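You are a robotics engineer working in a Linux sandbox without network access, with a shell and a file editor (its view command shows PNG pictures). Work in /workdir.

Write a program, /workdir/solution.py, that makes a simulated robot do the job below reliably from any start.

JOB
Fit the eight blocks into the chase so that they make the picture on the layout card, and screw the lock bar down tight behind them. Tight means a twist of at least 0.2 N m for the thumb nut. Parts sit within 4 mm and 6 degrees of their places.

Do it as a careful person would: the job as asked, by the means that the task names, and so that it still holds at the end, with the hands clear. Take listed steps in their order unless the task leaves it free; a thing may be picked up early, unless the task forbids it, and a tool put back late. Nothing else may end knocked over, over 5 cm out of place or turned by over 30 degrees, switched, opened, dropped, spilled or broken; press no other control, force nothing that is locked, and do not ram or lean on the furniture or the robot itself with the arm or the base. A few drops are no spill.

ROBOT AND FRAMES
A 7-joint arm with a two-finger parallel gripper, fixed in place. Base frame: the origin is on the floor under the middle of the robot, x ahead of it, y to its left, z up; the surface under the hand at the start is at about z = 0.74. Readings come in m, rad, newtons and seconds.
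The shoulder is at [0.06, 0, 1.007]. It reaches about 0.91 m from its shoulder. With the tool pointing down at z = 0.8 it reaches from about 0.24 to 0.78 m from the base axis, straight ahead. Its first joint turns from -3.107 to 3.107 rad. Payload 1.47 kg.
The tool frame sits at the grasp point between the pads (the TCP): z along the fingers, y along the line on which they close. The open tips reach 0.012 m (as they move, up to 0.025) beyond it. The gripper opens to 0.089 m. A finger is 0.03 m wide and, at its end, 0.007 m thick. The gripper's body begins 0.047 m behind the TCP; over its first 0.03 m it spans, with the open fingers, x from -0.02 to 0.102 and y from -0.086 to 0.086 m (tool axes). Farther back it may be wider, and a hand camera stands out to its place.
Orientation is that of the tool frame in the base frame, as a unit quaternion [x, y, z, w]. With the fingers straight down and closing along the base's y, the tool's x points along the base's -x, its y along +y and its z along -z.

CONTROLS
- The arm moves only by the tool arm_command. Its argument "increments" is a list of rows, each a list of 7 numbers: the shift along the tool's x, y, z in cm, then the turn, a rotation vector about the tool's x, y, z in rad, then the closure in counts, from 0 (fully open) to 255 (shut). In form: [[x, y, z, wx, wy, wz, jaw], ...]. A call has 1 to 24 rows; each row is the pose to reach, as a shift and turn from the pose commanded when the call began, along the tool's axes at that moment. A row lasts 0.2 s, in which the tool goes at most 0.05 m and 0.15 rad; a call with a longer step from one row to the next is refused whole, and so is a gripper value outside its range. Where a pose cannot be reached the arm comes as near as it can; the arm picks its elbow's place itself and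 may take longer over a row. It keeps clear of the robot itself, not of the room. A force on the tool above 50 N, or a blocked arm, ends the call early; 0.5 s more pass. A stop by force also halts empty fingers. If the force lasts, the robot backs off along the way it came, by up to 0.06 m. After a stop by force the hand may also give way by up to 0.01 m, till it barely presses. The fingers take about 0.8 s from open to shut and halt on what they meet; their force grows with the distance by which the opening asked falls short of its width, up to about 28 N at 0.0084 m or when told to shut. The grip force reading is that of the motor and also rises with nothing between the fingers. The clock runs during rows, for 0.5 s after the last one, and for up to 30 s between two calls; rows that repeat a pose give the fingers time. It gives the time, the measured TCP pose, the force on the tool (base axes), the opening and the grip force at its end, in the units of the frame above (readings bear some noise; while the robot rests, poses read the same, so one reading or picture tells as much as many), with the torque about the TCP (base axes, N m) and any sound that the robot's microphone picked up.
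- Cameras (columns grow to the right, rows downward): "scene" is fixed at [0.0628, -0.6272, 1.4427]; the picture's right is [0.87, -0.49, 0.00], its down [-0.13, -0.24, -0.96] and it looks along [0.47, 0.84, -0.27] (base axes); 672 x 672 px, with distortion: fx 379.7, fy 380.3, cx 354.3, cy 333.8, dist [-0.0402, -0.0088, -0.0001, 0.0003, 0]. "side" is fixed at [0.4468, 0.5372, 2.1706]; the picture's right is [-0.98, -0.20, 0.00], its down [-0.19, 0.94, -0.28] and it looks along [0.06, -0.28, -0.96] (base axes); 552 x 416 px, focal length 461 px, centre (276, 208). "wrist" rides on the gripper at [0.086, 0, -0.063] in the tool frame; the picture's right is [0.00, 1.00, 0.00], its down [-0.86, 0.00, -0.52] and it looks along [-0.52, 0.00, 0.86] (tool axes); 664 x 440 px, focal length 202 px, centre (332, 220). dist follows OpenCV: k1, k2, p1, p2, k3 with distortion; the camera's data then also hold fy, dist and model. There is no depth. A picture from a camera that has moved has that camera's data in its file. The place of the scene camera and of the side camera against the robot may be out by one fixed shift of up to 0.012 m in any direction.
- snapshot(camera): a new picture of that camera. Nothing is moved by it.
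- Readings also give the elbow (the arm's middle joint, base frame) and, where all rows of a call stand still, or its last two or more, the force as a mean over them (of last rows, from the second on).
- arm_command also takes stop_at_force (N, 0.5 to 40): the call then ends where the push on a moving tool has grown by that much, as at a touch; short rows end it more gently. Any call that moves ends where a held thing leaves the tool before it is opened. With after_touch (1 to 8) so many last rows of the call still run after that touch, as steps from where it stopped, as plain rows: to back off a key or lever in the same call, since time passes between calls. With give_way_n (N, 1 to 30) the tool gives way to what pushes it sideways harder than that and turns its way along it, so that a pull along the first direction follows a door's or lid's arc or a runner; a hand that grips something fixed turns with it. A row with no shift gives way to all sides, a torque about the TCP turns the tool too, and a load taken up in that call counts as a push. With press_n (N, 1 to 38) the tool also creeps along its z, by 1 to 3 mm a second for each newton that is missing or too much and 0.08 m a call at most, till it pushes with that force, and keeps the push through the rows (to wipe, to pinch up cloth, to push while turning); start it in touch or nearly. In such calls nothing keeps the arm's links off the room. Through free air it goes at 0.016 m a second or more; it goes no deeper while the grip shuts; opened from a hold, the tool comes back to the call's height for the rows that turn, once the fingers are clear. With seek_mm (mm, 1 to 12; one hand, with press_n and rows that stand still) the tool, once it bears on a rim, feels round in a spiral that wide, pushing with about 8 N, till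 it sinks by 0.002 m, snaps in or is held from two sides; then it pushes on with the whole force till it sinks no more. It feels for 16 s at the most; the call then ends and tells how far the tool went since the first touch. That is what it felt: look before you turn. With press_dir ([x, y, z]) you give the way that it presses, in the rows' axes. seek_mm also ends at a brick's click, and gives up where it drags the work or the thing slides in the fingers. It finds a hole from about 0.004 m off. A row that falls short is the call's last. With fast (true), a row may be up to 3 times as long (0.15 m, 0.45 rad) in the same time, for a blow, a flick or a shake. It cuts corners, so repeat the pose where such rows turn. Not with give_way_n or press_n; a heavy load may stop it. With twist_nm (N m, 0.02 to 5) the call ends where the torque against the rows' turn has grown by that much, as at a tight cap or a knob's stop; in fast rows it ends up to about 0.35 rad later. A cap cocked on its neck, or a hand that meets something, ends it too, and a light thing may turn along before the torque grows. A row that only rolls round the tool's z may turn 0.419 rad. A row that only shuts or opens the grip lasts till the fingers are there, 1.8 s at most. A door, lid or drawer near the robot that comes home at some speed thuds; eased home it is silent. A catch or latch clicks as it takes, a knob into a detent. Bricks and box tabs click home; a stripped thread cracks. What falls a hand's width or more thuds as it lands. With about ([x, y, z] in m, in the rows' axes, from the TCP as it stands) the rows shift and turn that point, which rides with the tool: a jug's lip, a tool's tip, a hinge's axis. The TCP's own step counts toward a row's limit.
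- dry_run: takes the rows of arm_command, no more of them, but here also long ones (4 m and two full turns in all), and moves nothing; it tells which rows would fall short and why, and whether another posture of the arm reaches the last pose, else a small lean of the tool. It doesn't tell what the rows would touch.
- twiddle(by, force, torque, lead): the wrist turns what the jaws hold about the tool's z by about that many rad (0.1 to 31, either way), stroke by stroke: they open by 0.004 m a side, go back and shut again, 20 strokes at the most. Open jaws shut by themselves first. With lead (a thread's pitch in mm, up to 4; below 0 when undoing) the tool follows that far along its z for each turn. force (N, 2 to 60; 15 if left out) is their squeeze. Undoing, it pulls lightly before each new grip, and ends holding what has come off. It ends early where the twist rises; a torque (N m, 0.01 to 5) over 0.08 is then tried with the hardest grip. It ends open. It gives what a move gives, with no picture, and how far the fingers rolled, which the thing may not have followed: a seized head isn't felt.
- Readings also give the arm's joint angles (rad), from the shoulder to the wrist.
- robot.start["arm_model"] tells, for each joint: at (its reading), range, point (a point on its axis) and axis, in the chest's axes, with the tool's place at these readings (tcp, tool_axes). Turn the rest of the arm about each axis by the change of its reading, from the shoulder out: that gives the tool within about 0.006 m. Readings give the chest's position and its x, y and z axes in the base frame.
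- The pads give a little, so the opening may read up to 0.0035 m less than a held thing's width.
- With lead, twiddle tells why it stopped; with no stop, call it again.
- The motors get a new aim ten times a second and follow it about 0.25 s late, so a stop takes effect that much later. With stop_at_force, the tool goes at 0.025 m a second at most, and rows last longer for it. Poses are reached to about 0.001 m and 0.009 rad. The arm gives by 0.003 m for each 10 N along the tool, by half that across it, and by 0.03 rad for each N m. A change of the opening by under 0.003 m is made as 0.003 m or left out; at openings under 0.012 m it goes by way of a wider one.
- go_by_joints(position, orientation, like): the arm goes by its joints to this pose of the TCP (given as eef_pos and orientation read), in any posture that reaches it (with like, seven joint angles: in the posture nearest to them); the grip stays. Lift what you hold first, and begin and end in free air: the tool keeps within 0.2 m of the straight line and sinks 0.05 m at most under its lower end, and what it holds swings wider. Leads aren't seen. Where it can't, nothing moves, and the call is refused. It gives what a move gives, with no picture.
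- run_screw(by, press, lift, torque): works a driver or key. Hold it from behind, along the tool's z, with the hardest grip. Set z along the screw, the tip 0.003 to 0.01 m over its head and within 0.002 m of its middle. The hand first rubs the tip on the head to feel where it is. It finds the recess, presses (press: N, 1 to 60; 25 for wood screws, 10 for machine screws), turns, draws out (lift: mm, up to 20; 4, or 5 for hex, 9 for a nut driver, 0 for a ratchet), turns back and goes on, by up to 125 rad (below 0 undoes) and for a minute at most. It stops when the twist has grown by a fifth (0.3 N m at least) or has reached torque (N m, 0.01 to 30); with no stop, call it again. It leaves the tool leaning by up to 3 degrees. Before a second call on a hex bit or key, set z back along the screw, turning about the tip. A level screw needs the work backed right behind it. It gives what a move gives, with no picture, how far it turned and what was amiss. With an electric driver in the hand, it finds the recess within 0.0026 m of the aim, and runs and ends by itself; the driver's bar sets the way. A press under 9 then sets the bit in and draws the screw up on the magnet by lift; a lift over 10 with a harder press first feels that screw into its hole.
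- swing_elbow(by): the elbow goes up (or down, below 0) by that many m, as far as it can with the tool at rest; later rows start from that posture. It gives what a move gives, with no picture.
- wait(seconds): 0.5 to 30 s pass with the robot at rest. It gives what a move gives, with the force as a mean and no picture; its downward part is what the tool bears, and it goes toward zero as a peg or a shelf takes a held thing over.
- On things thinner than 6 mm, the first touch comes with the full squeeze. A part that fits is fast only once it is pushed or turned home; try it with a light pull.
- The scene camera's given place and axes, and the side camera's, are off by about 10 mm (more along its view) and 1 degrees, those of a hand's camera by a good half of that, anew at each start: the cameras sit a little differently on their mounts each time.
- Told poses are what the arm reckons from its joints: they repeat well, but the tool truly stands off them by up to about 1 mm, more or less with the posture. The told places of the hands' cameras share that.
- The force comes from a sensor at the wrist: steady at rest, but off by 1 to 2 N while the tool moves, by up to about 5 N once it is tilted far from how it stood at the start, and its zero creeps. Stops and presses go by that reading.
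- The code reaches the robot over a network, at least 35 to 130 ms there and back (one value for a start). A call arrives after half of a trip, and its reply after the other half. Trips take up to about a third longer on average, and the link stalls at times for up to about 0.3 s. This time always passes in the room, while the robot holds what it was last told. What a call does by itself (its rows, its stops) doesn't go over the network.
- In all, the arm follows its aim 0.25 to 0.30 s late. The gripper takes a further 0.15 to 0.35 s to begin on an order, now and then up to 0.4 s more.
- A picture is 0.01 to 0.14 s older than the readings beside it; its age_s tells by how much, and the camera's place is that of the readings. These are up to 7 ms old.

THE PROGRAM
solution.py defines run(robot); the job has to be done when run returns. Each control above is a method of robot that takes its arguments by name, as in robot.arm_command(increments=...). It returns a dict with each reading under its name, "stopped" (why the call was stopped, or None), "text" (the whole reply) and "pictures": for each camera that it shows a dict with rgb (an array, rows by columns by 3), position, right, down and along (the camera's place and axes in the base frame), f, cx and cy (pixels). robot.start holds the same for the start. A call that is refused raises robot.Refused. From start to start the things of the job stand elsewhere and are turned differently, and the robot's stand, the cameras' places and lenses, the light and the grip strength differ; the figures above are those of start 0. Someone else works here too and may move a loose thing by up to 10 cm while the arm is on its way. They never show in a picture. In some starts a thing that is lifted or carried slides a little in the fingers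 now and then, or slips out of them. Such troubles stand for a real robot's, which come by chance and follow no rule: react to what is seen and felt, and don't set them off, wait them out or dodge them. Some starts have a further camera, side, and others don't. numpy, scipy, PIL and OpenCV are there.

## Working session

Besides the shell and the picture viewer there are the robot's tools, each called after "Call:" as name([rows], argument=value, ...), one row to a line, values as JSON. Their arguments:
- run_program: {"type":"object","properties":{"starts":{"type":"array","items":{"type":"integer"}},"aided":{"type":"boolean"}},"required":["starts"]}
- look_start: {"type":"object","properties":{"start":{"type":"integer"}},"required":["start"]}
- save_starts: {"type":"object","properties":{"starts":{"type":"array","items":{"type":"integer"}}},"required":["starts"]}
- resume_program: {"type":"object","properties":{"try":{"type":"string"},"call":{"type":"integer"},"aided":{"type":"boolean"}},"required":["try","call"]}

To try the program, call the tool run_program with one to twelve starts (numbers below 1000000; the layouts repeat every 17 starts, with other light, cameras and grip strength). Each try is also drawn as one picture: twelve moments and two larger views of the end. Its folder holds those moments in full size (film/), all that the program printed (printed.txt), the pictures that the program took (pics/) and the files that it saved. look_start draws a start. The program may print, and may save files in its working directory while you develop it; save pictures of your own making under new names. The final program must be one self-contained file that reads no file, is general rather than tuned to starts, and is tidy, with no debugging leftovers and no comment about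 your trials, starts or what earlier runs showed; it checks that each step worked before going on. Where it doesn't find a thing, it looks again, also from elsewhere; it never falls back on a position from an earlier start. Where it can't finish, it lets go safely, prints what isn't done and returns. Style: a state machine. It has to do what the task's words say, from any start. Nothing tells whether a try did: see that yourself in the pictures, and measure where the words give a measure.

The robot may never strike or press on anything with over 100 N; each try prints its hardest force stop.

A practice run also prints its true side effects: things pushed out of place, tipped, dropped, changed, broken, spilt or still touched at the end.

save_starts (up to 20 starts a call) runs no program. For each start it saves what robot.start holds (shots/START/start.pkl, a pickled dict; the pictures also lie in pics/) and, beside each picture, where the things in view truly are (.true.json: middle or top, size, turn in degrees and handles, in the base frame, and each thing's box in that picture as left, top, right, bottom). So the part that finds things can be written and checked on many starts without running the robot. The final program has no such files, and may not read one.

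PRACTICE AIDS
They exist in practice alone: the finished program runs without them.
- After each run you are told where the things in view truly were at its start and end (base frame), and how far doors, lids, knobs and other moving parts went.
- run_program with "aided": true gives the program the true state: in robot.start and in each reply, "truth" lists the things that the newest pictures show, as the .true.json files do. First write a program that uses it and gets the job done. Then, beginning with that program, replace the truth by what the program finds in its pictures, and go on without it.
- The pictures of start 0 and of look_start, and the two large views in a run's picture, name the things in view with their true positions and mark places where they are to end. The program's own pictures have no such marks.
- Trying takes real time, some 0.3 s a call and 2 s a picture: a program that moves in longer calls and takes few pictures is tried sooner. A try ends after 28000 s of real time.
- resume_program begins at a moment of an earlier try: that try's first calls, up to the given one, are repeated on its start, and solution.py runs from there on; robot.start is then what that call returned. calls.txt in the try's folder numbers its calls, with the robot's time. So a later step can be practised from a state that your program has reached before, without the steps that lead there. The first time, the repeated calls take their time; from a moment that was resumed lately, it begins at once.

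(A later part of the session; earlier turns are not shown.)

```bash
cd /workdir && cat src/70_job.py
```

```text
# --------------------------------------------------------------------------- the job

SURVEY_HEIGHT = 1.07
MOST_TRIES = 60
MOST_TROUBLES = 40
SEATED, TIGHT, FIRM = 0.12, 0.23, 0.32  # twists on a thumb nut, N m

# Place of the finger tips in the chase frame, yaw and lean of the hand.
CALIBRATION_VIEWS = (((0, 0.03, 0.09), np.pi / 2, -0.45), ((0, 0.04, 0.05), np.pi / 2, 0),
                     ((-0.01, 0.07, 0.05), 0, 0), ((0.05, 0.07, 0.07), 0, -0.45),
                     ((0.01, 0.07, 0.05), np.pi, 0), ((-0.05, 0.07, 0.07), np.pi, -0.45))


class Job:
    """The state machine: each state is a method that returns the next one."""

    def __init__(self, robot):
        self.arm = Arm(robot)
        self.chain = self.arm.chain
        self.world = World()
        self.planner = Planner(self.world, self.chain)
        self.part = None
        self.grip = None
        self.aside = False
        self.hold = None
        self.searches = 0
        self.doubt = False

    def run(self):
        state, troubles = self.locate, []
        while state is not None:
            try:
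                state = state()
            except (Trouble, self.arm.robot.Refused) as trouble:
                print(f"Trouble: {trouble}")
                troubles.append(str(trouble))
                hopeless = len(troubles) > MOST_TROUBLES or troubles.count(troubles[-1]) > 10
                state = self.finish if hopeless else self.recover

    # Moving and looking

    def look(self):
        return self.arm.snapshot(self.world.eye)

    def holding(self):
        return self.hold is not None and abs(self.arm.gap - self.grip.width) < 5 * MM

    def check_hold(self):
        if self.hold is not None and not self.holding():
            raise Trouble(f"the {self.part.name} slipped out of the fingers")

    def go(self, poses):
        arrived = self.arm.follow(poses + poses[-1:])
        self.check_hold()
        if not arrived:
            raise Trouble(f"the arm fell short of its goal ({self.arm.reply['stopped']})")

    def straight(self, goal, step=0.02):
        self.go(self.arm.way_to(goal, step))

    def travel(self, goal):
        held = cargo = None
        if self.hold is not None:
            held, cargo = self.part, carry(self.hold, self.part.corners)
        self.arm.raise_elbow()
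        self.go(self.planner.route(self.arm.aim, goal, self.arm.gap, held, cargo))

    def feel(self, goal, force=3.0):
        met = self.arm.feel(goal, force)
        self.check_hold()
        return met

    def rise(self):
        """Go straight up till the finger tips, and what they hold, pass over everything."""
        lowest = carry(self.arm.tool, hand_points(round(self.arm.gap / MM)))[:, 2].min()
        if self.hold is not None:
            lowest = min(lowest, self.part.lowest(self.arm.tool @ self.hold))
        short = self.world.table + CARRY_HEIGHT - lowest
        if short > 3 * MM:
            self.straight(raised(self.arm.aim, short), 0.008)

    def station(self, bearing, distance=0.5, height=SURVEY_HEIGHT):
        return self.chain.posed([distance, bearing, height, 0, 0, -0.45])

    def chase_bearing(self):
        return self.chain.polar(self.world.chase @ DOWN)[1]

    # States

    def locate(self):
        """Find the chase and the card from high up."""
        arm, world, views = self.arm, self.world, []
        arm.line(at_height(arm.aim, max(arm.aim[2, 3], SURVEY_HEIGHT + 0.02)))
        first = self.chain.polar(arm.aim)[1]
        arm.jump(self.station(first, 0.42, SURVEY_HEIGHT + 0.02))

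        def view_from(bearing):
            self.go(self.chain.sweep(self.chain.polar(arm.aim),
                                     self.chain.polar(self.station(bearing, 0.46)), FREE_STEP))
            views.append(self.look())

        for turn in (0, 0.5, -0.5, -1.0, 1.0, 1.5, -1.5):
            view_from(first + turn)
            world.eye.balance(views[0])
            world.find_chase(views, arm.tool[:2, 3])
            if world.chase is not None:
                break
        else:
            raise Trouble("the chase was not found")
        for turn in (-0.55, 0.55, 0):
            view_from(self.chase_bearing() + turn)
        world.eye.balance(views[-1])
        world.calibrate(views, 0.2 * MM)
        world.find_card(views)
        if world.card is None:
            raise Trouble("the layout card was not found")
        self.overview = views
        return self.calibrate

    def calibrate(self):
        """See the chase from several sides, to learn how the camera sits on the hand."""
        world, views = self.world, list(self.overview)
        for point, yaw, lean in CALIBRATION_VIEWS:
            tool = world.chase @ tips_at(point, yaw, FULL_GAP, lean)
            if world.room(tool, FULL_GAP) > 0.01 and self.chain.solve(tool) is not None:
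                self.travel(tool)
                views.append(self.look())
        if not (world.calibrate(views, 3 * MM) and world.calibrate(views, 3 * MM)):
            raise Trouble("the views of the chase disagree")
        world.find_card(self.overview)
        world.search(world.parts, self.overview, world.chase[:2, 3], 0.65, 1.25)
        return self.choose

    def survey(self):
        """Look over the table for the parts whose places are not known."""
        world = self.world
        self.searches += 1
        distance, height = ((0.46, SURVEY_HEIGHT), (0.4, 0.95), (0.58, 1.0))[self.searches % 3]
        views = []
        for turn in (0, 0.5, 1.0, -0.5, -1.0):
            tool = self.station(self.chase_bearing() + turn, distance, height)
            if world.room(tool, self.arm.gap) > 0.015:
                self.travel(tool)
                views.append(self.look())
                lost = [part for part in world.loose() if part.pose is None]
                world.search(lost, views, world.chase[:2, 3], 0.65, 1.25)
                if self.part.pose is not None:
                    return self.choose
        spots, signs = likely_spots(world, [Clues(view, world) for view in views],
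                                    world.chase[:2, 3], 0.6)
        signs[np.linalg.norm(spots - self.chain.shoulder, axis=1) > 0.85] = 0
        if signs.max() > 0.3:
            self.part.trail = spots[signs.argmax(), :2]
        return self.choose

    def hunt(self):
        """Look closely, from several sides, for a lost part that may lie any way up."""
        arm, world, views = self.arm, self.world, []
        trail, self.part.trail = self.part.trail, None

        def view_from(tool):
            self.travel(tool)
            arm.open_to(FULL_GAP)
            views.append(self.look())
            world.observe(views[-1], self.part, forget=False)

        def turn_to(tool):
            return abs(self.chain.polar(tool)[3] - self.chain.polar(arm.aim)[3])

        def likeliest(clues):
            spots, signs = likely_spots(world, clues, trail, 0.14)
            signs = signs - 2 * np.linalg.norm(spots[:, :2] - trail, axis=1)
            return spots[signs.argmax(), :2]

        view_from(min(self.planner.lookouts(trail), key=turn_to))
        tools = self.planner.lookouts(likeliest([Clues(views[0], world)]))
        for tool in sorted([tools[0], tools[len(tools) // 2], tools[-1]], key=turn_to):
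            view_from(tool)
        clues = [Clues(view, world) for view in views]
        spot = likeliest(clues)
        finds = [(*Tumble(world, part, clues, spot).solve(), part)
                 for part in world.parts if part.pose is None]
        _, share, pose, part = max(finds, key=lambda find: find[0])
        if share > 0.15:
            self.part.trail = trail
            world.adopt(part, pose, views)
        return self.choose

    def choose(self):
        """Find what is lost and clear what is in the way; then go on with the next part."""
        world, planner, loose = self.world, self.planner, self.world.loose()
        if not loose:
            return self.review
        self.part = part = loose[0]
        strays = [other for other in loose if other.pose is not None and not world.on_stud(other)
                  and (other.tumbled or other is not part and world.in_chase(other)
                       and not world.in_place(other))]
        if part.pose is not None and not strays:
            if planner.pusher(part) is not None:
                return self.push_home
            if world.in_place(part) and part.kind != "nut" and not part.suspect:
                part.fitted = True
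                return self.choose
        part.tries += 1
        if part.tries > MOST_TRIES:
            return self.finish
        for self.part in loose:
            if self.part.pose is None and self.part.trail is not None:
                return self.hunt
        self.part = part
        if part.pose is None:
            return self.survey
        if not strays and self.doubt and not world.locked():
            return self.review
        if not strays and world.on_stud(part) and not part.suspect:
            return self.reach_nut
        strays = strays or [other for other in loose[1:]
                            if world.in_chase(other) and not world.on_stud(other)][-1:]
        self.grip = None if strays else planner.pick(part, part.pose, planner.fitting_grips(part))
        self.aside = self.grip is None
        if self.aside:
            uppermost = max(strays, key=lambda one: one.pose[2, 3], default=part)
            self.part, self.grip = planner.clearing(uppermost)
        return self.approach

    def approach(self):
        """Hover over the part and see that it, and the room around it, are as planned."""
        part, planned = self.part, self.part.pose
        self.travel(self.planner.hover(part, planned, self.grip))
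        self.arm.open_to(self.grip.opening)
        if part not in self.world.observe(self.look()) and not part.tumbled:
            part.lose()
            return self.choose
        if part.kind == "nut" and not part.tumbled:
            part.pose = shift(*part.pose[:3, 3], yaw_of(planned))
        if (apart(part.pose, planned) > 0.01 or abs(wrap(yaw_of(part.pose) - yaw_of(planned))) > 0.2
                or not self.planner.workable(part, part.pose, self.grip, self.grip.opening)):
            return self.choose
        return self.grasp

    def grasp(self):
        arm, world, part, grip = self.arm, self.world, self.part, self.grip
        tool = part.pose @ grip.tool
        self.straight(self.planner.hover(part, part.pose, grip))
        if not arm.feel(tool, 4.0, 4 * MM):
            arm.settle(tool, 0.7 * MM)
        elif not part.tumbled or arm.tool[2, 3] > tool[2, 3] + 3 * MM:
            raise Trouble(f"the fingers met something on the way down to the {part.name}")
        if not part.tumbled:
            fit = world.trace_part(self.look(), part, part.pose, 2 * MM)
            if fit.agreement < 0.65 or apart(fit.pose, part.pose) > 2.5 * MM:
                raise Trouble(f"the {part.name} has been moved")
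        arm.open_to(0)
        if abs(arm.gap - grip.width) > 3.5 * MM:
            raise Trouble(f"the fingers did not shut on the {part.name}")
        if part.tumbled:
            part.pose = arm.tool @ inverse(grip.tool)
        else:
            part.pose = world.trace_part(self.look(), part, fit.pose, 2 * MM).pose
        part.fitted, part.suspect, part.pushes = False, False, 0
        self.hold = inverse(arm.tool) @ part.pose
        return self.lift

    def lift(self):
        """Raise the part. In the chase it might be held fast, so it is tried with a light pull."""
        arm, part = self.arm, self.part
        if self.world.in_chase(part) and self.feel(raised(arm.aim, 14 * MM), 7.0):
            self.hold = None
            raise Trouble(f"the {part.name} is stuck")
        self.straight(self.planner.lifted(part, part.pose) @ inverse(self.hold), 0.008)
        return self.set_aside if self.aside else self.bring

    def see_hold(self, view):
        """Measure how the held part sits in the fingers; it can slide and swing between them."""
        part, before = self.part, self.hold
        pivot = shift(z=tip_reach(self.grip.width) - 5 * MM)
        bodies = self.world.surroundings(part)

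        def fit_from(start, slide, reaches):
            return fit_marks(view, lambda x: view.tool @ pivot @ nudge(x) @ inverse(pivot) @ start,
                             (slide, 0.1 * MM, 3 * MM, 0.003, 0.02, 0.003), part.marks, reaches,
                             **bodies)

        fit = fit_from(before, 0.4 * MM, (3, 2, 1.5))
        if fit.agreement < 0.88:
            fits = [fit_from(pivot @ nudge([x, 0, z, 0, swing, 0]) @ inverse(pivot) @ before,
                             2 * MM, (6, 3, 1.5, 1.5))
                    for x in (0, -4 * MM, 4 * MM) for z in (0, 5 * MM)
                    for swing in (0, -0.15, 0.15)]
            best = max(fits, key=lambda one: one.agreement)
            fit = best if best.agreement > fit.agreement + 0.06 else fit
        if fit.agreement < 0.65:
            return False
        self.hold = inverse(view.tool) @ fit.pose
        part.pose = fit.pose
        return True

    def bring(self):
        """Carry the part over its place and see there how it sits in the fingers."""
        world, part = self.world, self.part
        if part.kind == "nut":
            yaw = np.mean(self.planner.stroke(part))
            self.hold = self.hold @ shift(yaw=yaw_of(inverse(self.hold)) - yaw)
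        goal = self.planner.lifted(part, self.planner.goal(part, self.grip))
        self.travel(goal @ inverse(self.hold))
        view = self.look()
        if not self.see_hold(view):
            return self.set_aside
        world.observe(view, part)
        if abs(replace(self.grip, tool=inverse(self.hold)).lean - self.grip.lean) > 0.1:
            return self.set_aside
        return {"block": self.seat_block, "bar": self.seat_bar, "nut": self.start_nut}[part.kind]

    def held_at(self, x, y, z):
        """The tool pose that has the held part at an offset from its place in the chase."""
        return self.world.chase @ shift(x, y, z) @ self.part.home @ inverse(self.hold)

    def held_offset(self):
        return (inverse(self.world.chase @ self.part.home) @ self.arm.tool @ self.hold)[:3, 3]

    def slide(self, way, force):
        """Move along the chase's axes till something is met, and ease off again."""
        self.feel(shift(*self.world.chase[:3, :3] @ way) @ self.arm.aim, force)
        self.arm.relax()

    def lower_block(self):
        """Lower the held block past its neighbours, then past the wall. Tells whether it went."""
        part = self.part
        x, y = self.planner.entry(part, self.grip.set_back)
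        self.arm.settle(self.held_at(x, y, RELIEF_TOP + 2 * MM))
        if self.feel(self.held_at(x, y, WALL_TOP + 3 * MM)):
            return False
        if abs(part.home[0, 3] + part.boxes[:, 0]).max() > INNER - 2 * MM:
            self.feel(self.held_at(-1.8 * MM * np.sign(part.home[0, 3]), y, WALL_TOP + 3 * MM), 4.0)
            self.arm.relax()
        return not self.feel(raised(self.arm.aim, -WALL_TOP - MM), 5.0)

    def seat_block(self):
        """Lower the block and slide it home. If it catches twice, the last two are set anew."""
        if not self.lower_block():
            if self.aside:
                for other in [part for part in self.world.parts if part.fitted][-2:]:
                    other.fitted, other.suspect = False, True
            raise Trouble(f"the {self.part.name} caught on the way down")
        x, y, _ = self.held_offset()
        self.slide([(2.5 if self.part.home[0, 3] > 0 else -2.5) * MM - x, 0, 0], 3.0)
        if not self.grip.set_back:
            self.slide([0, -4 * MM - y, 0], 4.0)
        self.slide([0, 0, -4 * MM], 4.0)
        self.let_go()
        return self.inspect

    def let_go(self):
        part, pose = self.part, self.arm.tool @ self.hold
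        part.found_at(shift(*pose[:2, 3], part.lowest(pose), yaw_of(pose)))
        self.hold = None
        self.arm.open_to(self.grip.width + RELEASE)
        self.rise()
        if tilt_of(pose) > 1:
            part.lose()
            self.arm.line(at_height(self.arm.aim, self.world.table + 0.12))

    def inspect(self):
        """See where the part has come to lie. Before and after the bar, all blocks are reviewed."""
        arm, world, part = self.arm, self.world, self.part
        self.straight(at_height(arm.aim, part.pose[2, 3] + 0.07) @ shift(-0.01))
        if world.room(arm.aim, FULL_GAP) > FINGER_ROOM:
            arm.open_to(FULL_GAP)
        seen = world.observe(self.look())
        if part not in seen:
            raise Trouble(f"the {part.name} is not where it was put")
        self.doubt |= world.bar in world.loose()[:2]
        self.doubt |= any(other.fitted and world.lag_of(other) > 2 * MM for other in seen
                          if other.kind == "block")
        return self.choose

    def review(self):
        """See, if need be from both sides, that the fitted blocks still lie in their places."""
        world, self.doubt = self.world, False
        astray = fitted = [part for part in world.parts if part.fitted and part.kind == "block"]
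        seen = []
        for x, yaw in ((-0.01, 0), (0.01, np.pi)):
            tool = world.chase @ tips_at([x, 0.09, 0.065], yaw, FULL_GAP)
            if astray and self.planner.reaches(tool):
                self.travel(tool)
                self.arm.open_to(FULL_GAP)
                seen += world.observe(self.look())
                astray = [part for part in astray if not (part in seen and world.in_place(part))]
        for part in fitted:
            if part not in seen:
                part.lose()
            elif part in astray or self.planner.pusher(part) is not None:
                part.fitted = False
        if world.locked():
            return self.finish
        for earlier, later in zip(world.parts, world.parts[1:]):
            later.fitted &= earlier.fitted
        return self.choose

    def push_home(self):
        arm, part = self.arm, self.part
        tool = self.planner.pusher(part)
        part.pushes += 1
        arm.open_to(0)
        self.travel(raised(tool, 0.03))
        arm.settle(raised(tool, 0.021), 0.7 * MM)
        if self.feel(tool):
            raise Trouble(f"the fingers met something behind the {part.name}")
        self.slide([0, -self.world.lag_of(part) - 9 * MM, 0], 7.0)
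        self.slide([0, 2 * MM, 0], 7.0)
        part.pose = self.world.chase @ part.home
        self.rise()
        self.straight(shift(*(part.pose - arm.aim)[:2, 3]) @ arm.aim)
        return self.inspect

    def lower_on_studs(self):
        """Lower the held part over the studs, feeling for them if it lands on their tops."""
        arm, top = self.arm, STUD_TOP - self.part.home[2, 3]
        arm.settle(self.held_at(0, 0, top + 2 * MM), 0.35 * MM)
        self.feel(self.held_at(0, 0, -3 * MM), 7.0)
        if self.held_offset()[2] > top - 3.5 * MM:
            arm.follow([arm.aim] * 2, press_n=8, seek_mm=3)
            self.check_hold()
        return self.held_offset()[2]

    def seat_bar(self):
        if self.lower_on_studs() > 2.5 * MM:
            raise Trouble("the lock bar caught on the way down")
        self.let_go()
        return self.inspect

    def start_nut(self):
        if self.lower_on_studs() > STUD_TOP - BAR_TOP - 3.5 * MM:
            raise Trouble(f"the {self.part.name} did not go on its stud")
        self.part.pose, self.hold = self.arm.tool @ self.hold, None
        return self.screw_nut

    def reach_nut(self):
        """Bring the open fingers round a nut that already sits on its stud."""
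        tool = self.planner.twister(self.part, np.mean(self.planner.stroke(self.part)))
        self.part.suspect = True
        self.travel(raised(tool, 0.03))
        self.arm.open_to(NUT_WIDTH + RELEASE)
        if self.feel(tool, 4.0):
            raise Trouble(f"the fingers met something on the way down to the {self.part.name}")
        return self.screw_nut

    def screw_nut(self):
        """Run the nut down stroke by stroke, then tighten it slowly by its twist."""
        arm, nut = self.arm, self.part
        end, begin = self.planner.stroke(nut)
        trim, nut.suspect = np.zeros(2), True

        def stroke(angle, step, twist):
            """Take a new grip and turn. Tells whether the nut held against that twist."""
            arm.open_to(NUT_WIDTH + RELEASE)
            tool = shift(*trim) @ self.planner.twister(nut, (begin + end + angle) / 2)
            arm.roll(yaw_of(inverse(arm.aim) @ tool), 0.35)
            arm.line(tool)
            idle = arm.force
            arm.open_to(0)
            if abs(arm.gap - NUT_WIDTH) > 2 * MM:
                raise Trouble(f"the {nut.name} is not on its stud")
            held = not arm.roll(angle, step, twist_nm=twist)
            trim[:] = np.clip(trim + 0.06 * MM * (arm.force - idle)[:2], -2 * MM, 2 * MM)
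            return held and "torque" in str(arm.reply["stopped"])

        short, stalls = min(0.6, begin - end), 0
        for _ in range(int(9 * 2 * np.pi / (begin - end))):
            if stroke(begin - end, 0.22, SEATED):
                stalls += 1
                nut.fitted = stroke(short, 0.04, TIGHT) and stroke(short, 0.04, TIGHT)
                if nut.fitted or stalls > 5:
                    break
            else:
                stalls = 0
        stroke(short, 0.04, FIRM)
        nut.found_at(self.world.chase @ nut.home)
        arm.open_to(NUT_WIDTH + RELEASE)
        self.rise()
        if not nut.fitted:
            raise Trouble(f"the {nut.name} did not come tight")
        return self.choose

    def set_aside(self):
        """Put the held part down on a free spot of the table."""
        arm, part = self.arm, self.part
        self.aside = True
        self.grip = replace(self.grip, tool=inverse(self.hold))
        spot = self.planner.parking(part, self.grip, arm.tool)
        self.travel(self.planner.lifted(part, spot) @ self.grip.tool)
        view = self.look()
        part.pose = view.tool @ self.hold
        self.see_hold(view)
        self.world.observe(view, part)
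        tool = spot @ inverse(self.hold)
        self.straight(raised(tool, 0.03))
        self.feel(raised(tool, -5 * MM), 4.0)
        self.let_go()
        return self.choose

    def recover(self):
        """Get clear. A held part is tried once more, then put down; any other is sought anew."""
        arm, part = self.arm, self.part
        if part is None:
            return self.locate
        self.doubt = True
        arm.work_fingers()
        if self.holding():
            self.rise()
            again, self.aside = not self.aside, True
            return self.bring if again else self.set_aside
        if self.hold is not None:
            part.pose, self.hold = arm.tool @ self.hold, None
        if not part.fitted:
            part.lose()
        if arm.jaw == JAW_COUNTS[0] and arm.gap > 3 * MM:
            arm.open_to(arm.gap + RELEASE)
        way = np.array([0, 0, 1]) - arm.aim[:3, 1] * arm.aim[2, 1]
        short = max(0, self.world.table + 0.11 - arm.aim[2, 3])
        arm.line(shift(*way / way[2] * short) @ arm.aim, 0.008)
        return self.choose

    def finish(self):
        """Put down what is held, take the hand away and tell how far the job got."""
        arm, world = self.arm, self.world
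        try:
            if self.holding():
                self.feel(at_height(arm.aim, world.table))
                self.let_go()
            self.hold = None
            arm.open_to(arm.gap + RELEASE)
            arm.line(at_height(arm.aim, SURVEY_HEIGHT))
        except (Trouble, arm.robot.Refused) as trouble:
            print(f"Trouble: {trouble}")
        undone = [f"the {part.name} is not {'tight' if part.kind == 'nut' else 'in its place'}"
                  for part in world.loose()]
        print("Not done: " + "; ".join(undone) if undone else "Done: the forme is locked up.")


def run(robot):
    Job(robot).run()
```

```bash
cd /workdir && cat src/20_things.py
```

```text
# --------------------------------------------------------------------------- the things

TABLE = 0.74
CELL = 26 * MM
UNDERSIZE = 0.2 * MM
BLOCK_TOP = 21.9 * MM
RELIEF_TOP = 23.3 * MM
BAR_TOP = 12 * MM
NUT_TOP = 23 * MM
NUT_WIDTH = 25.6 * MM
PLATE = 10 * MM
WALL_TOP = 10 * MM
INNER = 65.6 * MM
STUD_TOP = 24 * MM
THREAD_START = 6 * MM
STUDS = np.array([[-44, 153.2], [44, 153.2]]) * MM
NUT_PROFILE = np.array([[3, 0], [7.6, 0], [7.6, 13], [12.4, 13], [12.4, 23], [3, 23]]) * MM

PLATE_BOXES = mm_boxes(((-99.5, 99.5), (-15.8, 173), (-10, 0)))
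WALL_BOXES = mm_boxes(((-79.6, -65.6), (-14, 165), (0, 10)), ((65.6, 79.6), (-14, 165), (0, 10)),
                      ((-79.6, 79.6), (-14, 0), (0, 10)))
STUD_BOXES = mm_boxes(*[((x - 3, x + 3), (y - 3, y + 3), (0, 24)) for x, y in STUDS / MM])
BOLT_BOXES = mm_boxes(*[((x - 5, x + 5), (y - 5, y + 5), (0, 3))
                        for x in (-89, 89) for y in (-5, 162)])
CHASE_BOXES = np.vstack([PLATE_BOXES, WALL_BOXES, STUD_BOXES, BOLT_BOXES])

# The card's frame lies at the middle of its lower edge; its face leans back from there.
CARD_FACE = nudge([0, 0, 0, np.radians(62), 0, 0])
CARD_BOXES = mm_boxes(((-210, 210), (0, 300), (-20, 0)), ((-210, 210), (70, 250), (-45, 0)),
                      ((-210, 210), (85, 180), (-100, 0)), ((-210, 210), (85, 115), (-170, 0)))

# The forme as the layout card draws it, with the lock bar at the top.
LAYOUT = ("HHHQQ",
          "HZZQQ",
          "ZZBBB",
          "LLLBC",
          "SSTCC")

# Its picture, in millimetres and degrees.
# Flower: ink, middle, radii of heart, petal root and petal tip, half width, petal directions.
FLOWERS = (("purple", (-16.9, 86.0), 7.2, 9.6, 42.5, 8.7,
            (13.8, 56.3, 103.2, 147.6, 189.1, 235.9, 279.1, 322.9)),
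           ("pink", (46, 112), 3.4, 4.6, 16.9, 5.1, (26.8, 103.3, 174.9, 243.2, 317.5)),
           ("blue", (-45, 18), 2.9, 4.3, 15.7, 3.8, (2.0, 57.5, 123.1, 179.9, 241.3, 299.7)))
DOTS = (("blue", (20, 123), 3.5), ("orange", (-57, 45), 3.5), ("pink", (55, 32), 4.5))
LEAVES = (((-34.9, 33.4), (-6.5, 32.4), 5.6), ((-20.1, 7.5), (2.3, 14.7), 4.4),
          ((13.2, 8.4), (56.9, 14.2), 8.2), ((25.0, 41.7), (45.5, 22.6), 5.4),
          ((39.1, 62.1), (60.5, 73.8), 4.7))
STEMS = (((12.7, 2.1), (-1.5, 28.4), (-7.4, 46.0)),
         ((2.7, 25.2), (19.4, 39.3), (35.8, 61.6), (45.5, 95.2)))
PETAL = ((0, 0.06), (0.25, 0.56), (0.5, 0.95), (0.68, 0.99), (0.82, 0.8), (0.93, 0.52), (1, 0.13))
LEAF = ((0, 0.17), (0.15, 0.71), (0.32, 0.93), (0.5, 1), (0.68, 0.94), (0.85, 0.64), (1, 0.14))

# Colours as they look once the camera is balanced on the table top.
PAINTS = {"table": (70, 120, 120), "cream": (183, 187, 155), "wood": (80, 72, 48),
          "purple": (93, 71, 153), "pink": (185, 90, 130), "blue": (58, 108, 170),
          "green": (60, 124, 76), "orange": (185, 145, 55), "red": (153, 73, 64),
          "steel": (150, 170, 175), "dark": (52, 60, 62), "paper": (185, 205, 193),
          "brass": (115, 100, 41), "gleam": (215, 215, 115), "tan": (175, 150, 100)}
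BARE = ("table", "steel", "dark", "paper")
BRASSY = ("brass", "gleam", "orange", "cream", "wood", "tan")

# The kinds of surface, each with the paints that it may show.
SURFACES = {"bare": BARE, "wood": ("wood", "tan", "brass"), "cream": ("cream", "gleam"),
            "brass": ("brass", "gleam", "orange"),
            **{ink: (ink,) for ink in ("purple", "pink", "blue", "green", "orange", "red")}}


def blade(root, tip, half_width, profile):
    """The anticlockwise outline of a petal, leaf or piece of stem."""
    axis = np.subtract(tip, root)
    along, width = np.array(profile).T[:, :, None]
    aside = width * half_width * np.array([-axis[1], axis[0]]) / np.linalg.norm(axis)
    return np.vstack([root + along * axis - aside, (root + along * axis + aside)[::-1]])


def disc(middle, radius, count=12):
    return middle + radius * direction(np.arange(count) * 2 * np.pi / count)


def make_picture():
    """The picture as (ink, outline in the chase frame) pairs."""
    shapes = [(ink, disc(middle, radius)) for ink, middle, radius in DOTS]
    for ink, middle, heart, root, tip, half_width, angles in FLOWERS:
        shapes.append(("orange", disc(middle, heart)))
        shapes += [(ink, blade(middle + root * way, middle + tip * way, half_width, PETAL))
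                   for way in direction(np.radians(angles))]
    shapes += [("green", blade(*leaf, LEAF)) for leaf in LEAVES]
    shapes += [("green", blade(start, end, 1.6, ((0, 1), (1, 1))))
               for stem in STEMS for start, end in zip(stem, stem[1:])]
    return [(ink, outline * MM) for ink, outline in shapes]


PICTURE = make_picture()


def ink_at(points, margin=0.0):
    """The paint that the picture has at, or within a margin of, points of the chase frame."""
    paints = np.full(len(points), "cream", object)
    for ink, outline in PICTURE:
        contour = np.float32(outline / MM)
        paints[[cv2.pointPolygonTest(contour, point, True) > -margin / MM
                for point in (points[:, :2] / MM).tolist()]] = ink
    return paints


# --------------------------------------------------------------------------- how things look
# A mark is a point on an edge of a thing. Its colour channel drops where the edge is crossed
# outward. An upright wall shows its foot when it faces the camera and its top when it does not;
# a height of NaN leaves the mark out in that case. A rim borders on what lies behind the thing.
# A pattern lists, for a thing seen from above, (weight, points, paints expected there).

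MARK = np.dtype([("point", float, 3), ("foot", float), ("along", float, 3),
                 ("outward", float, 3), ("channel", float, 3), ("rim", bool)])
WARMTH = np.array([1.0, 0.0, -1.0])
REDNESS = np.array([1.0, -0.8, 0.0])
UNTEAL = np.array([1.0, -0.5, -0.5])
DARKNESS = -np.ones(3) / 3
ANY_CONTRAST = np.zeros(3)
SURROUND = ("table", "wood", "dark", "steel")


def line_marks(start, end, top, foot, channel, rim=True, spacing=2 * MM):
    """Marks on a level edge that has the thing on its left."""
    way = np.subtract(end, start)
    length = np.linalg.norm(way)
    marks = np.zeros(int(round(length / spacing)), MARK)
    share = (np.arange(len(marks))[:, None] + 0.5) / max(len(marks), 1)
    marks["point"][:, :2], marks["point"][:, 2] = start + share * way, top
    marks["along"], marks["outward"] = np.r_[way, 0] / length, np.r_[way[1], -way[0], 0] / length
    marks["foot"], marks["channel"], marks["rim"] = foot, channel, rim
    return marks


def loop_marks(outline, *rest, **options):
    return np.concatenate([line_marks(start, end, *rest, **options)
                           for start, end in zip(outline, np.roll(outline, -1, 0))])


def lattice(x, y, spacing):
    """Points that fill a rectangle."""
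    x, y = (np.linspace(*span, max(1, int(round((span[1] - span[0]) / spacing)) + 1))
            for span in (x, y))
    return np.stack(np.meshgrid(x, y), -1).reshape(-1, 2)


def chase_marks():
    edges = [((-60, -0.2), (60, -0.2), np.nan, 0, DARKNESS, -1),
             ((-60, -13.7), (60, -13.7), WALL_TOP, np.nan, UNTEAL, 1),
             ((-35, 173), (35, 173), 0, np.nan, UNTEAL, -1)]
    for side in (-1, 1):
        edges += [((side * 99.4, -10), (side * 99.4, 168), 0, np.nan, UNTEAL, side),
                  ((side * 79.4, 15), (side * 79.4, 145), WALL_TOP, 0, DARKNESS, side),
                  ((side * 65.8, 8), (side * 65.8, 160), np.nan, 0, DARKNESS, -side)]
    return np.concatenate([line_marks(*np.array([a, b])[::way] * MM, *rest, spacing=4 * MM)
                           for a, b, *rest, way in edges])


def card_marks():
    """The lower part of the card's outline, in the frame of its face."""
    outline = np.array([[-0.21, 0.05], [-0.21, 0], [0.21, 0], [0.21, 0.05]])
    return np.concatenate([line_marks(start, end, 0, 0, np.array([1.0, -0.3, -0.3]),
                                      spacing=np.linalg.norm(end - start) / 20)
                           for start, end in zip(outline, outline[1:])])


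def strips(*rectangles, spacing):
    return np.vstack([lattice(x, y, spacing) for x, y in rectangles]) * MM


CHASE_MARKS = chase_marks()
CARD_MARKS = card_marks()
CHASE_PATTERN = [
    (2, strips(((-73, -73), (0, 155)), ((73, 73), (0, 155)), ((-60, 60), (-7, -7)), spacing=10),
     ("dark",)),
    (1, strips(((-52, 52), (15, 135)), ((-90, -90), (10, 150)), ((90, 90), (10, 150)),
               spacing=25), ("steel", "paper")),
    (1, strips(((-52, 52), (166, 166)), spacing=10), ("steel", "paper")),
    (2, strips(((-110, -110), (-10, 170)), ((110, 110), (-10, 170)), ((-90, 90), (-27, -27)),
               ((-90, 90), (184, 184)), spacing=15), ("table",))]
CARD_PATTERN = [
    (2, strips(((-200, 200), (8, 8)), spacing=12), ("paper", "steel", "cream")),
    (1, strips(((-200, 200), (-10, -10)), spacing=12), ("table",)),
    (1, strips(((-250, -226), (4, 4)), ((226, 250), (4, 4)), spacing=6), ("table",))]


@dataclass(eq=False)
class Part:
    """A loose part. Its own frame has the origin under it and the chase's axes when home.

    A tumbled part does not stand level on the table or in the chase. A lost part has no pose,
    but may have a trail: the spot where it is to be looked for first. A suspect part seems to
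    be in its place, but is to be taken up and seated again.
    """
    name: str
    kind: str
    home: np.ndarray
    boxes: np.ndarray
    marks: np.ndarray
    pattern: list
    face: float
    pose: np.ndarray = None
    trail: np.ndarray = None
    tumbled: bool = False
    fitted: bool = False
    suspect: bool = False
    tries: int = 0
    pushes: int = 0

    def found_at(self, pose, tumbled=False):
        self.pose, self.tumbled, self.trail = pose, tumbled, None

    def lose(self):
        if self.pose is not None:
            self.pose, self.trail = None, self.pose[:2, 3]
        self.fitted = self.tumbled = False

    @cached_property
    def corners(self):
        """Points along the edges of the part."""
        if self.kind == "nut":
            return np.vstack([np.c_[disc(np.zeros(2), radius, 16), np.full(16, z)]
                              for radius, z in NUT_PROFILE])
        return np.unique(body_points(self.boxes, 9 * MM), axis=0)

    def lowest(self, pose):
        return carry(pose, self.corners)[:, 2].min()


def body_points(boxes, spacing=0.013):
    return np.vstack([box_edges(box, spacing) for box in boxes])


def footprint_distance(points, boxes):
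    return box_distance(points[:, :2], boxes[:, :2]).min(1)


def surround(boxes):
    """Points a little way outside a thing's footprint."""
    span = np.stack([boxes[:, :2, 0].min(0) - 4 * MM, boxes[:, :2, 1].max(0) + 4 * MM], 1)
    points = lattice(*span, 4.5 * MM)
    return points[np.abs(footprint_distance(points, boxes) - 4.5 * MM) < 2.3 * MM]


def make_block(letter, name):
    cells = {(column, 4 - row) for row, line in enumerate(LAYOUT)
             for column, mark in enumerate(line) if mark == letter}
    middle = (np.min(list(cells), 0) + np.max(list(cells), 0)) / 2
    home = shift((middle[0] - 2) * CELL, (middle[1] + 0.5) * CELL)
    boxes, rim = [], []
    for cell in sorted(cells):
        centre = (cell - middle) * CELL
        box = np.vstack([centre[:, None] + CELL * np.array([-0.5, 0.5]), [0, BLOCK_TOP]])
        for axis, sign in ((0, -1), (0, 1), (1, -1), (1, 1)):
            normal = np.eye(2, dtype=int)[axis] * sign
            if tuple(cell + normal) not in cells:
                box[axis, (sign + 1) // 2] -= sign * UNDERSIZE
                side = centre + normal * (CELL / 2 - UNDERSIZE)
                half = np.array([-normal[1], normal[0]]) * (CELL / 2 - MM)
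                rim.append(line_marks(side - half, side + half, BLOCK_TOP, 0, WARMTH,
                                      spacing=3 * MM))
        boxes.append(box)
    boxes, rim = np.array(boxes), np.concatenate(rim)
    rim["point"][ink_at(carry(home, rim["point"]), 2 * MM) != "cream", 2] = np.nan
    inked = []
    for ink, outline in PICTURE:
        channel = np.subtract(PAINTS[ink], PAINTS["cream"])
        inked.append(loop_marks(outline - home[:2, 3], RELIEF_TOP, BLOCK_TOP,
                                channel / np.linalg.norm(channel), rim=False))
    inked = np.concatenate(inked)
    for offset in disc(np.zeros(2), 1.8 * MM, 4):
        inked = inked[footprint_distance(inked["point"][:, :2] + offset, boxes) <= 0]
    face = np.vstack([lattice(*box[:2] + [2.5 * MM, -2.5 * MM], 4 * MM) for box in boxes])
    paints = ink_at(face + home[:2, 3])
    pattern = [(np.mean(paints == paint), face[paints == paint], (paint,))
               for paint in sorted(set(paints))] + [(0.5, surround(boxes), SURROUND)]
    return Part(name, "block", home, boxes, np.concatenate([rim, inked]), pattern, BLOCK_TOP)


def make_bar():
    boxes = mm_boxes(((-64, 64), (-22, 12), (0, 12)), ((-15, 15), (-6, 6), (12, 34)))
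    outline = np.array([[-64, -22], [64, -22], [64, 12], [-64, 12]]) * MM
    holes = STUDS * [1, 0]
    marks = [loop_marks(outline, BAR_TOP, 0, REDNESS, spacing=3 * MM)]
    marks += [loop_marks(disc(hole, 3.5 * MM, 16)[::-1], BAR_TOP, BAR_TOP, REDNESS, rim=False)
              for hole in holes]
    pattern = [(2, strips(((-60, 60), (-18, 8)), spacing=8), ("red",)),
               (1, surround(boxes), SURROUND)]
    return Part("lock bar", "bar", shift(0, STUDS[0, 1]), boxes, np.concatenate(marks), pattern,
                BAR_TOP)


def make_nut(name, stud):
    boxes = mm_boxes(((-12.5, 12.5), (-5, 5), (13, 22)), ((-5, 5), (-12.5, 12.5), (13, 22)),
                     ((-9.5, 9.5), (-9.5, 9.5), (13, 22)), ((-6, 6), (-6, 6), (0, 13)))
    middle = np.zeros(2)
    marks = [loop_marks(disc(middle, 12.35 * MM, 40), NUT_TOP, np.nan, ANY_CONTRAST),
             loop_marks(disc(middle, 7.6 * MM, 30), np.nan, 0, ANY_CONTRAST),
             loop_marks(disc(middle, 3.1 * MM, 16)[::-1], NUT_TOP, NUT_TOP, -DARKNESS, rim=False,
                        spacing=MM)]
    top = np.vstack([disc(middle, 6.5 * MM), disc(middle, 9.5 * MM)])
    pattern = [(1, top, BRASSY + ("paper", "steel")), (0.5, top, BRASSY),
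               (1, disc(middle, 17 * MM, 20), ("table", "dark", "red"))]
    return Part(name, "nut", shift(*stud, BAR_TOP), boxes, np.concatenate(marks), pattern, NUT_TOP)


@lru_cache(maxsize=None)
def skin_of(part, spacing):
    """Patches that cover a part: their middles, their normals times their areas, their surfaces."""
    def cells(span):
        count = int(np.ceil((span[1] - span[0]) / spacing))
        return np.linspace(*span, 2 * count + 1)[1::2], (span[1] - span[0]) / count

    patches = []
    if part.kind == "nut":
        for start, end in zip(NUT_PROFILE, NUT_PROFILE[1:]):
            length = np.linalg.norm(end - start)
            steps, size = cells((0, length))
            for radius, z in start + steps[:, None] * (end - start) / length:
                arcs, arc = cells((0, 2 * np.pi * radius))
                out, up = (end - start) / length * size * arc
                patches += [np.r_[radius * way, z, up * way, -out]
                            for way in direction(arcs / radius)]
    else:
        for box, axis, side in itertools.product(part.boxes, range(3), range(2)):
            (rows, height), (columns, width) = cells(box[axis - 2]), cells(box[axis - 1])
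            normal = np.eye(3)[axis] * (2 * side - 1)
            points = np.roll(list(itertools.product([box[axis, side]], rows, columns)), axis, 1)
            outside = box_distance(points + 0.5 * MM * normal, part.boxes).min(1) > 0
            patches += [np.r_[point, height * width * normal] for point in points[outside]]
    points, areas = np.split(np.float32(patches), 2, 1)
    names = np.full(len(points), {"block": "wood", "bar": "red", "nut": "brass"}[part.kind], object)
    if part.kind == "block":
        names[areas[:, 2] > 0] = ink_at(carry(part.home, points[areas[:, 2] > 0]))
    if part.kind == "bar":
        names[np.hypot(np.abs(points[:, 0]) - STUDS[1, 0], points[:, 1]) < 3.5 * MM] = "bare"
    return points, areas, np.array([list(SURFACES).index(name) for name in names])


def make_parts():
    """All the parts, in the order in which they go in."""
    names = (("S", "short block"), ("T", "small square block"), ("C", "corner block"),
             ("L", "long block"), ("B", "branch block"), ("Z", "zigzag block"),
             ("Q", "large square block"), ("H", "hook block"))
    return ([make_block(*entry) for entry in names]
            + [make_bar(), make_nut("left thumb nut", STUDS[0]),
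               make_nut("right thumb nut", STUDS[1])])


# --------------------------------------------------------------------------- the gripper

FULL_GAP = 0.0888
DOWN = np.diag([1.0, -1, -1, 1])
PALM_BOXES = mm_boxes(((-38, 38), (-60, 60), (-180, -47)))
HAND_BOXES = np.vstack([PALM_BOXES, mm_boxes(
    ((-52, 52), (-52, 52), (-320, -150)), ((-57, -30), (-28, 28), (-128, -86)),
    ((60, 105), (-24, 24), (-100, -47)), ((30, 70), (-14, 14), (-135, -80)))])


def tip_reach(gap):
    """How far the finger tips stand beyond the TCP: the fingers swing on parallel links."""
    return np.sqrt(0.055 ** 2 - (gap / 2 - 0.009) ** 2) - 0.0299


def finger_boxes(gap):
    tip = tip_reach(gap)
    return np.array([[[-0.015, 0.015], sorted([side * gap / 2, side * (gap / 2 + thick)]),
                      [tip - start, tip - end]] for side in (-1, 1)
                     for thick, start, end in ((0.007, 0.008, 0.0), (0.0127, 0.045, 0.0075),
                                               (0.036, 0.08, 0.04))])


@lru_cache(maxsize=None)
def hand_points(gap_mm):
    """Points on the outside of the whole hand, close together on the finger tips."""
    knuckles = 63 + 0.27 * gap_mm
    boxes = np.vstack([finger_boxes(gap_mm * MM), HAND_BOXES,
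                       mm_boxes(((-20, 20), (-knuckles, knuckles), (-110, -47)))])
    return np.vstack([box_edges(box, 4 * MM if box[2, 1] > 0.01 else 0.025) for box in boxes])


def tips_at(point, yaw, gap, lean=0.0):
    """The tool pose that puts the finger tips at a point, with the camera on the side of yaw."""
    return shift(*point, yaw) @ nudge([0, 0, 0, 0, lean, 0]) @ DOWN @ shift(z=-tip_reach(gap))


@dataclass
class Grip:
    """A way to hold a part: the tool's pose in the part's frame and the gap when shut."""
    tool: np.ndarray
    width: float
    cost: float
    opening: float = 0.0
    set_back: float = 0.0

    @property
    def lean(self):
        return np.arctan2(-self.tool[2, 0], -self.tool[2, 2])


def pinches(boxes):
    """The (middle, camera side, width, cost) of pinches on two opposite walls of some boxes."""
    balance = boxes[:, :2].mean((0, 2))
    for axis in (0, 1):
        across, along = boxes[:, axis], boxes[:, 1 - axis]
        for place in np.arange(along.mean(1).min() - 6 * MM, along.mean(1).max() + 7 * MM, 2 * MM):
            near = (along[:, 0] < place + 17 * MM) & (along[:, 1] > place - 17 * MM)
            low, high = across[near].min(), across[near].max()
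            pad = place + np.arange(-14.5, 15) * MM
            under = (along[:, :1] <= pad) & (pad <= along[:, 1:])
            faced = (under[across[:, 0] < low + MM].any(0) & under[across[:, 1] > high - MM].any(0))
            if faced.sum() >= min(19, np.ptp(along) / MM - 1):
                middle = np.roll([(low + high) / 2, place], axis)
                cost = 0.3 * abs(place - balance[1 - axis]) + (30 - faced.sum()) * MM
                for side in (0.5, 1.5):
                    yield middle, (side + axis / 2) * np.pi, high - low, cost


@lru_cache(maxsize=None)
def grips_of(part, leans):
    """The grips on a part in which the hand leans by given angles about its closing line."""
    if part.kind == "nut":
        ways = [(np.zeros(2), yaw, NUT_WIDTH, 0.0) for yaw in np.arange(24) * np.pi / 12]
    else:
        ways = list(pinches(part.boxes if part.kind == "block" else part.boxes[1:]))
    height = {"block": 12.5, "bar": 19, "nut": 8}[part.kind] * MM
    skin, grips = skin_of(part, 5 * MM)[0], []
    for (middle, yaw, width, cost), lean in itertools.product(ways, leans):
        hand = np.vstack([finger_boxes(width + MM), HAND_BOXES])
        for rise in {0.0, min(15 * abs(np.sin(lean)), 3.2) * MM}:
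            tool = tips_at([*middle, height + rise], yaw, width, lean)
            if box_distance(carry(inverse(tool), skin), hand).min() > 0:
                grips.append(Grip(tool, width, cost + rise + 0.2 * abs(lean)))
    return tuple(grips)


def grips_turned(part, axes):
    """The grips in which the tool has given axes in the part's frame, or is rolled a half turn."""
    x, y, z = (skin_of(part, 2 * MM)[0] @ axes).T
    step, least = (3, 3) if part.kind == "nut" else (5, 8)
    for middle in x.mean() + np.arange(-45, 46, step) * MM:
        across = 15 * MM - np.abs(x - middle)
        for tip in z[across > -2 * MM].min(initial=1.0) + np.arange(8, 27, step) * MM:
            inset = np.minimum(across, tip - z)
            under = y[inset > -2 * MM]
            if tip > z.min() + 0.06 or not 0.01 < np.ptp(under) < 0.08:
                continue
            left, right = ((x + 1j * z)[(inset > 2 * MM) & (np.abs(y - face) < 0.03 * MM)]
                           for face in (under.min(), under.max()))
            faced = np.sum((np.abs(left[:, None] - right) < 1.9 * MM).any(1))
            if faced >= least:
                width = np.ptp(under)
                point = [middle, under.min() + width / 2, tip - tip_reach(width)]
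                lever = np.hypot(middle - x.mean(), tip - 8 * MM - z.mean())
                for roll in (0, np.pi):
                    yield Grip(rigid(axes, axes @ point) @ shift(yaw=roll), width,
                               0.08 * least / faced + lever)


def grips_all_round(part):
    """Grips from every side, for a part that may lie any way up."""
    step = 20 if part.kind == "nut" else 90
    closings = [shift(yaw=yaw) for yaw in np.radians(range(0, 180, step))]
    return [grip for closing in closings + [nudge([0, 0, 0, np.pi / 2, 0, 0])]
            for lean in np.radians(range(0, 360, 15))
            for grip in grips_turned(part, (closing @ nudge([0, 0, 0, 0, lean, 0]))[:3, :3])]
```

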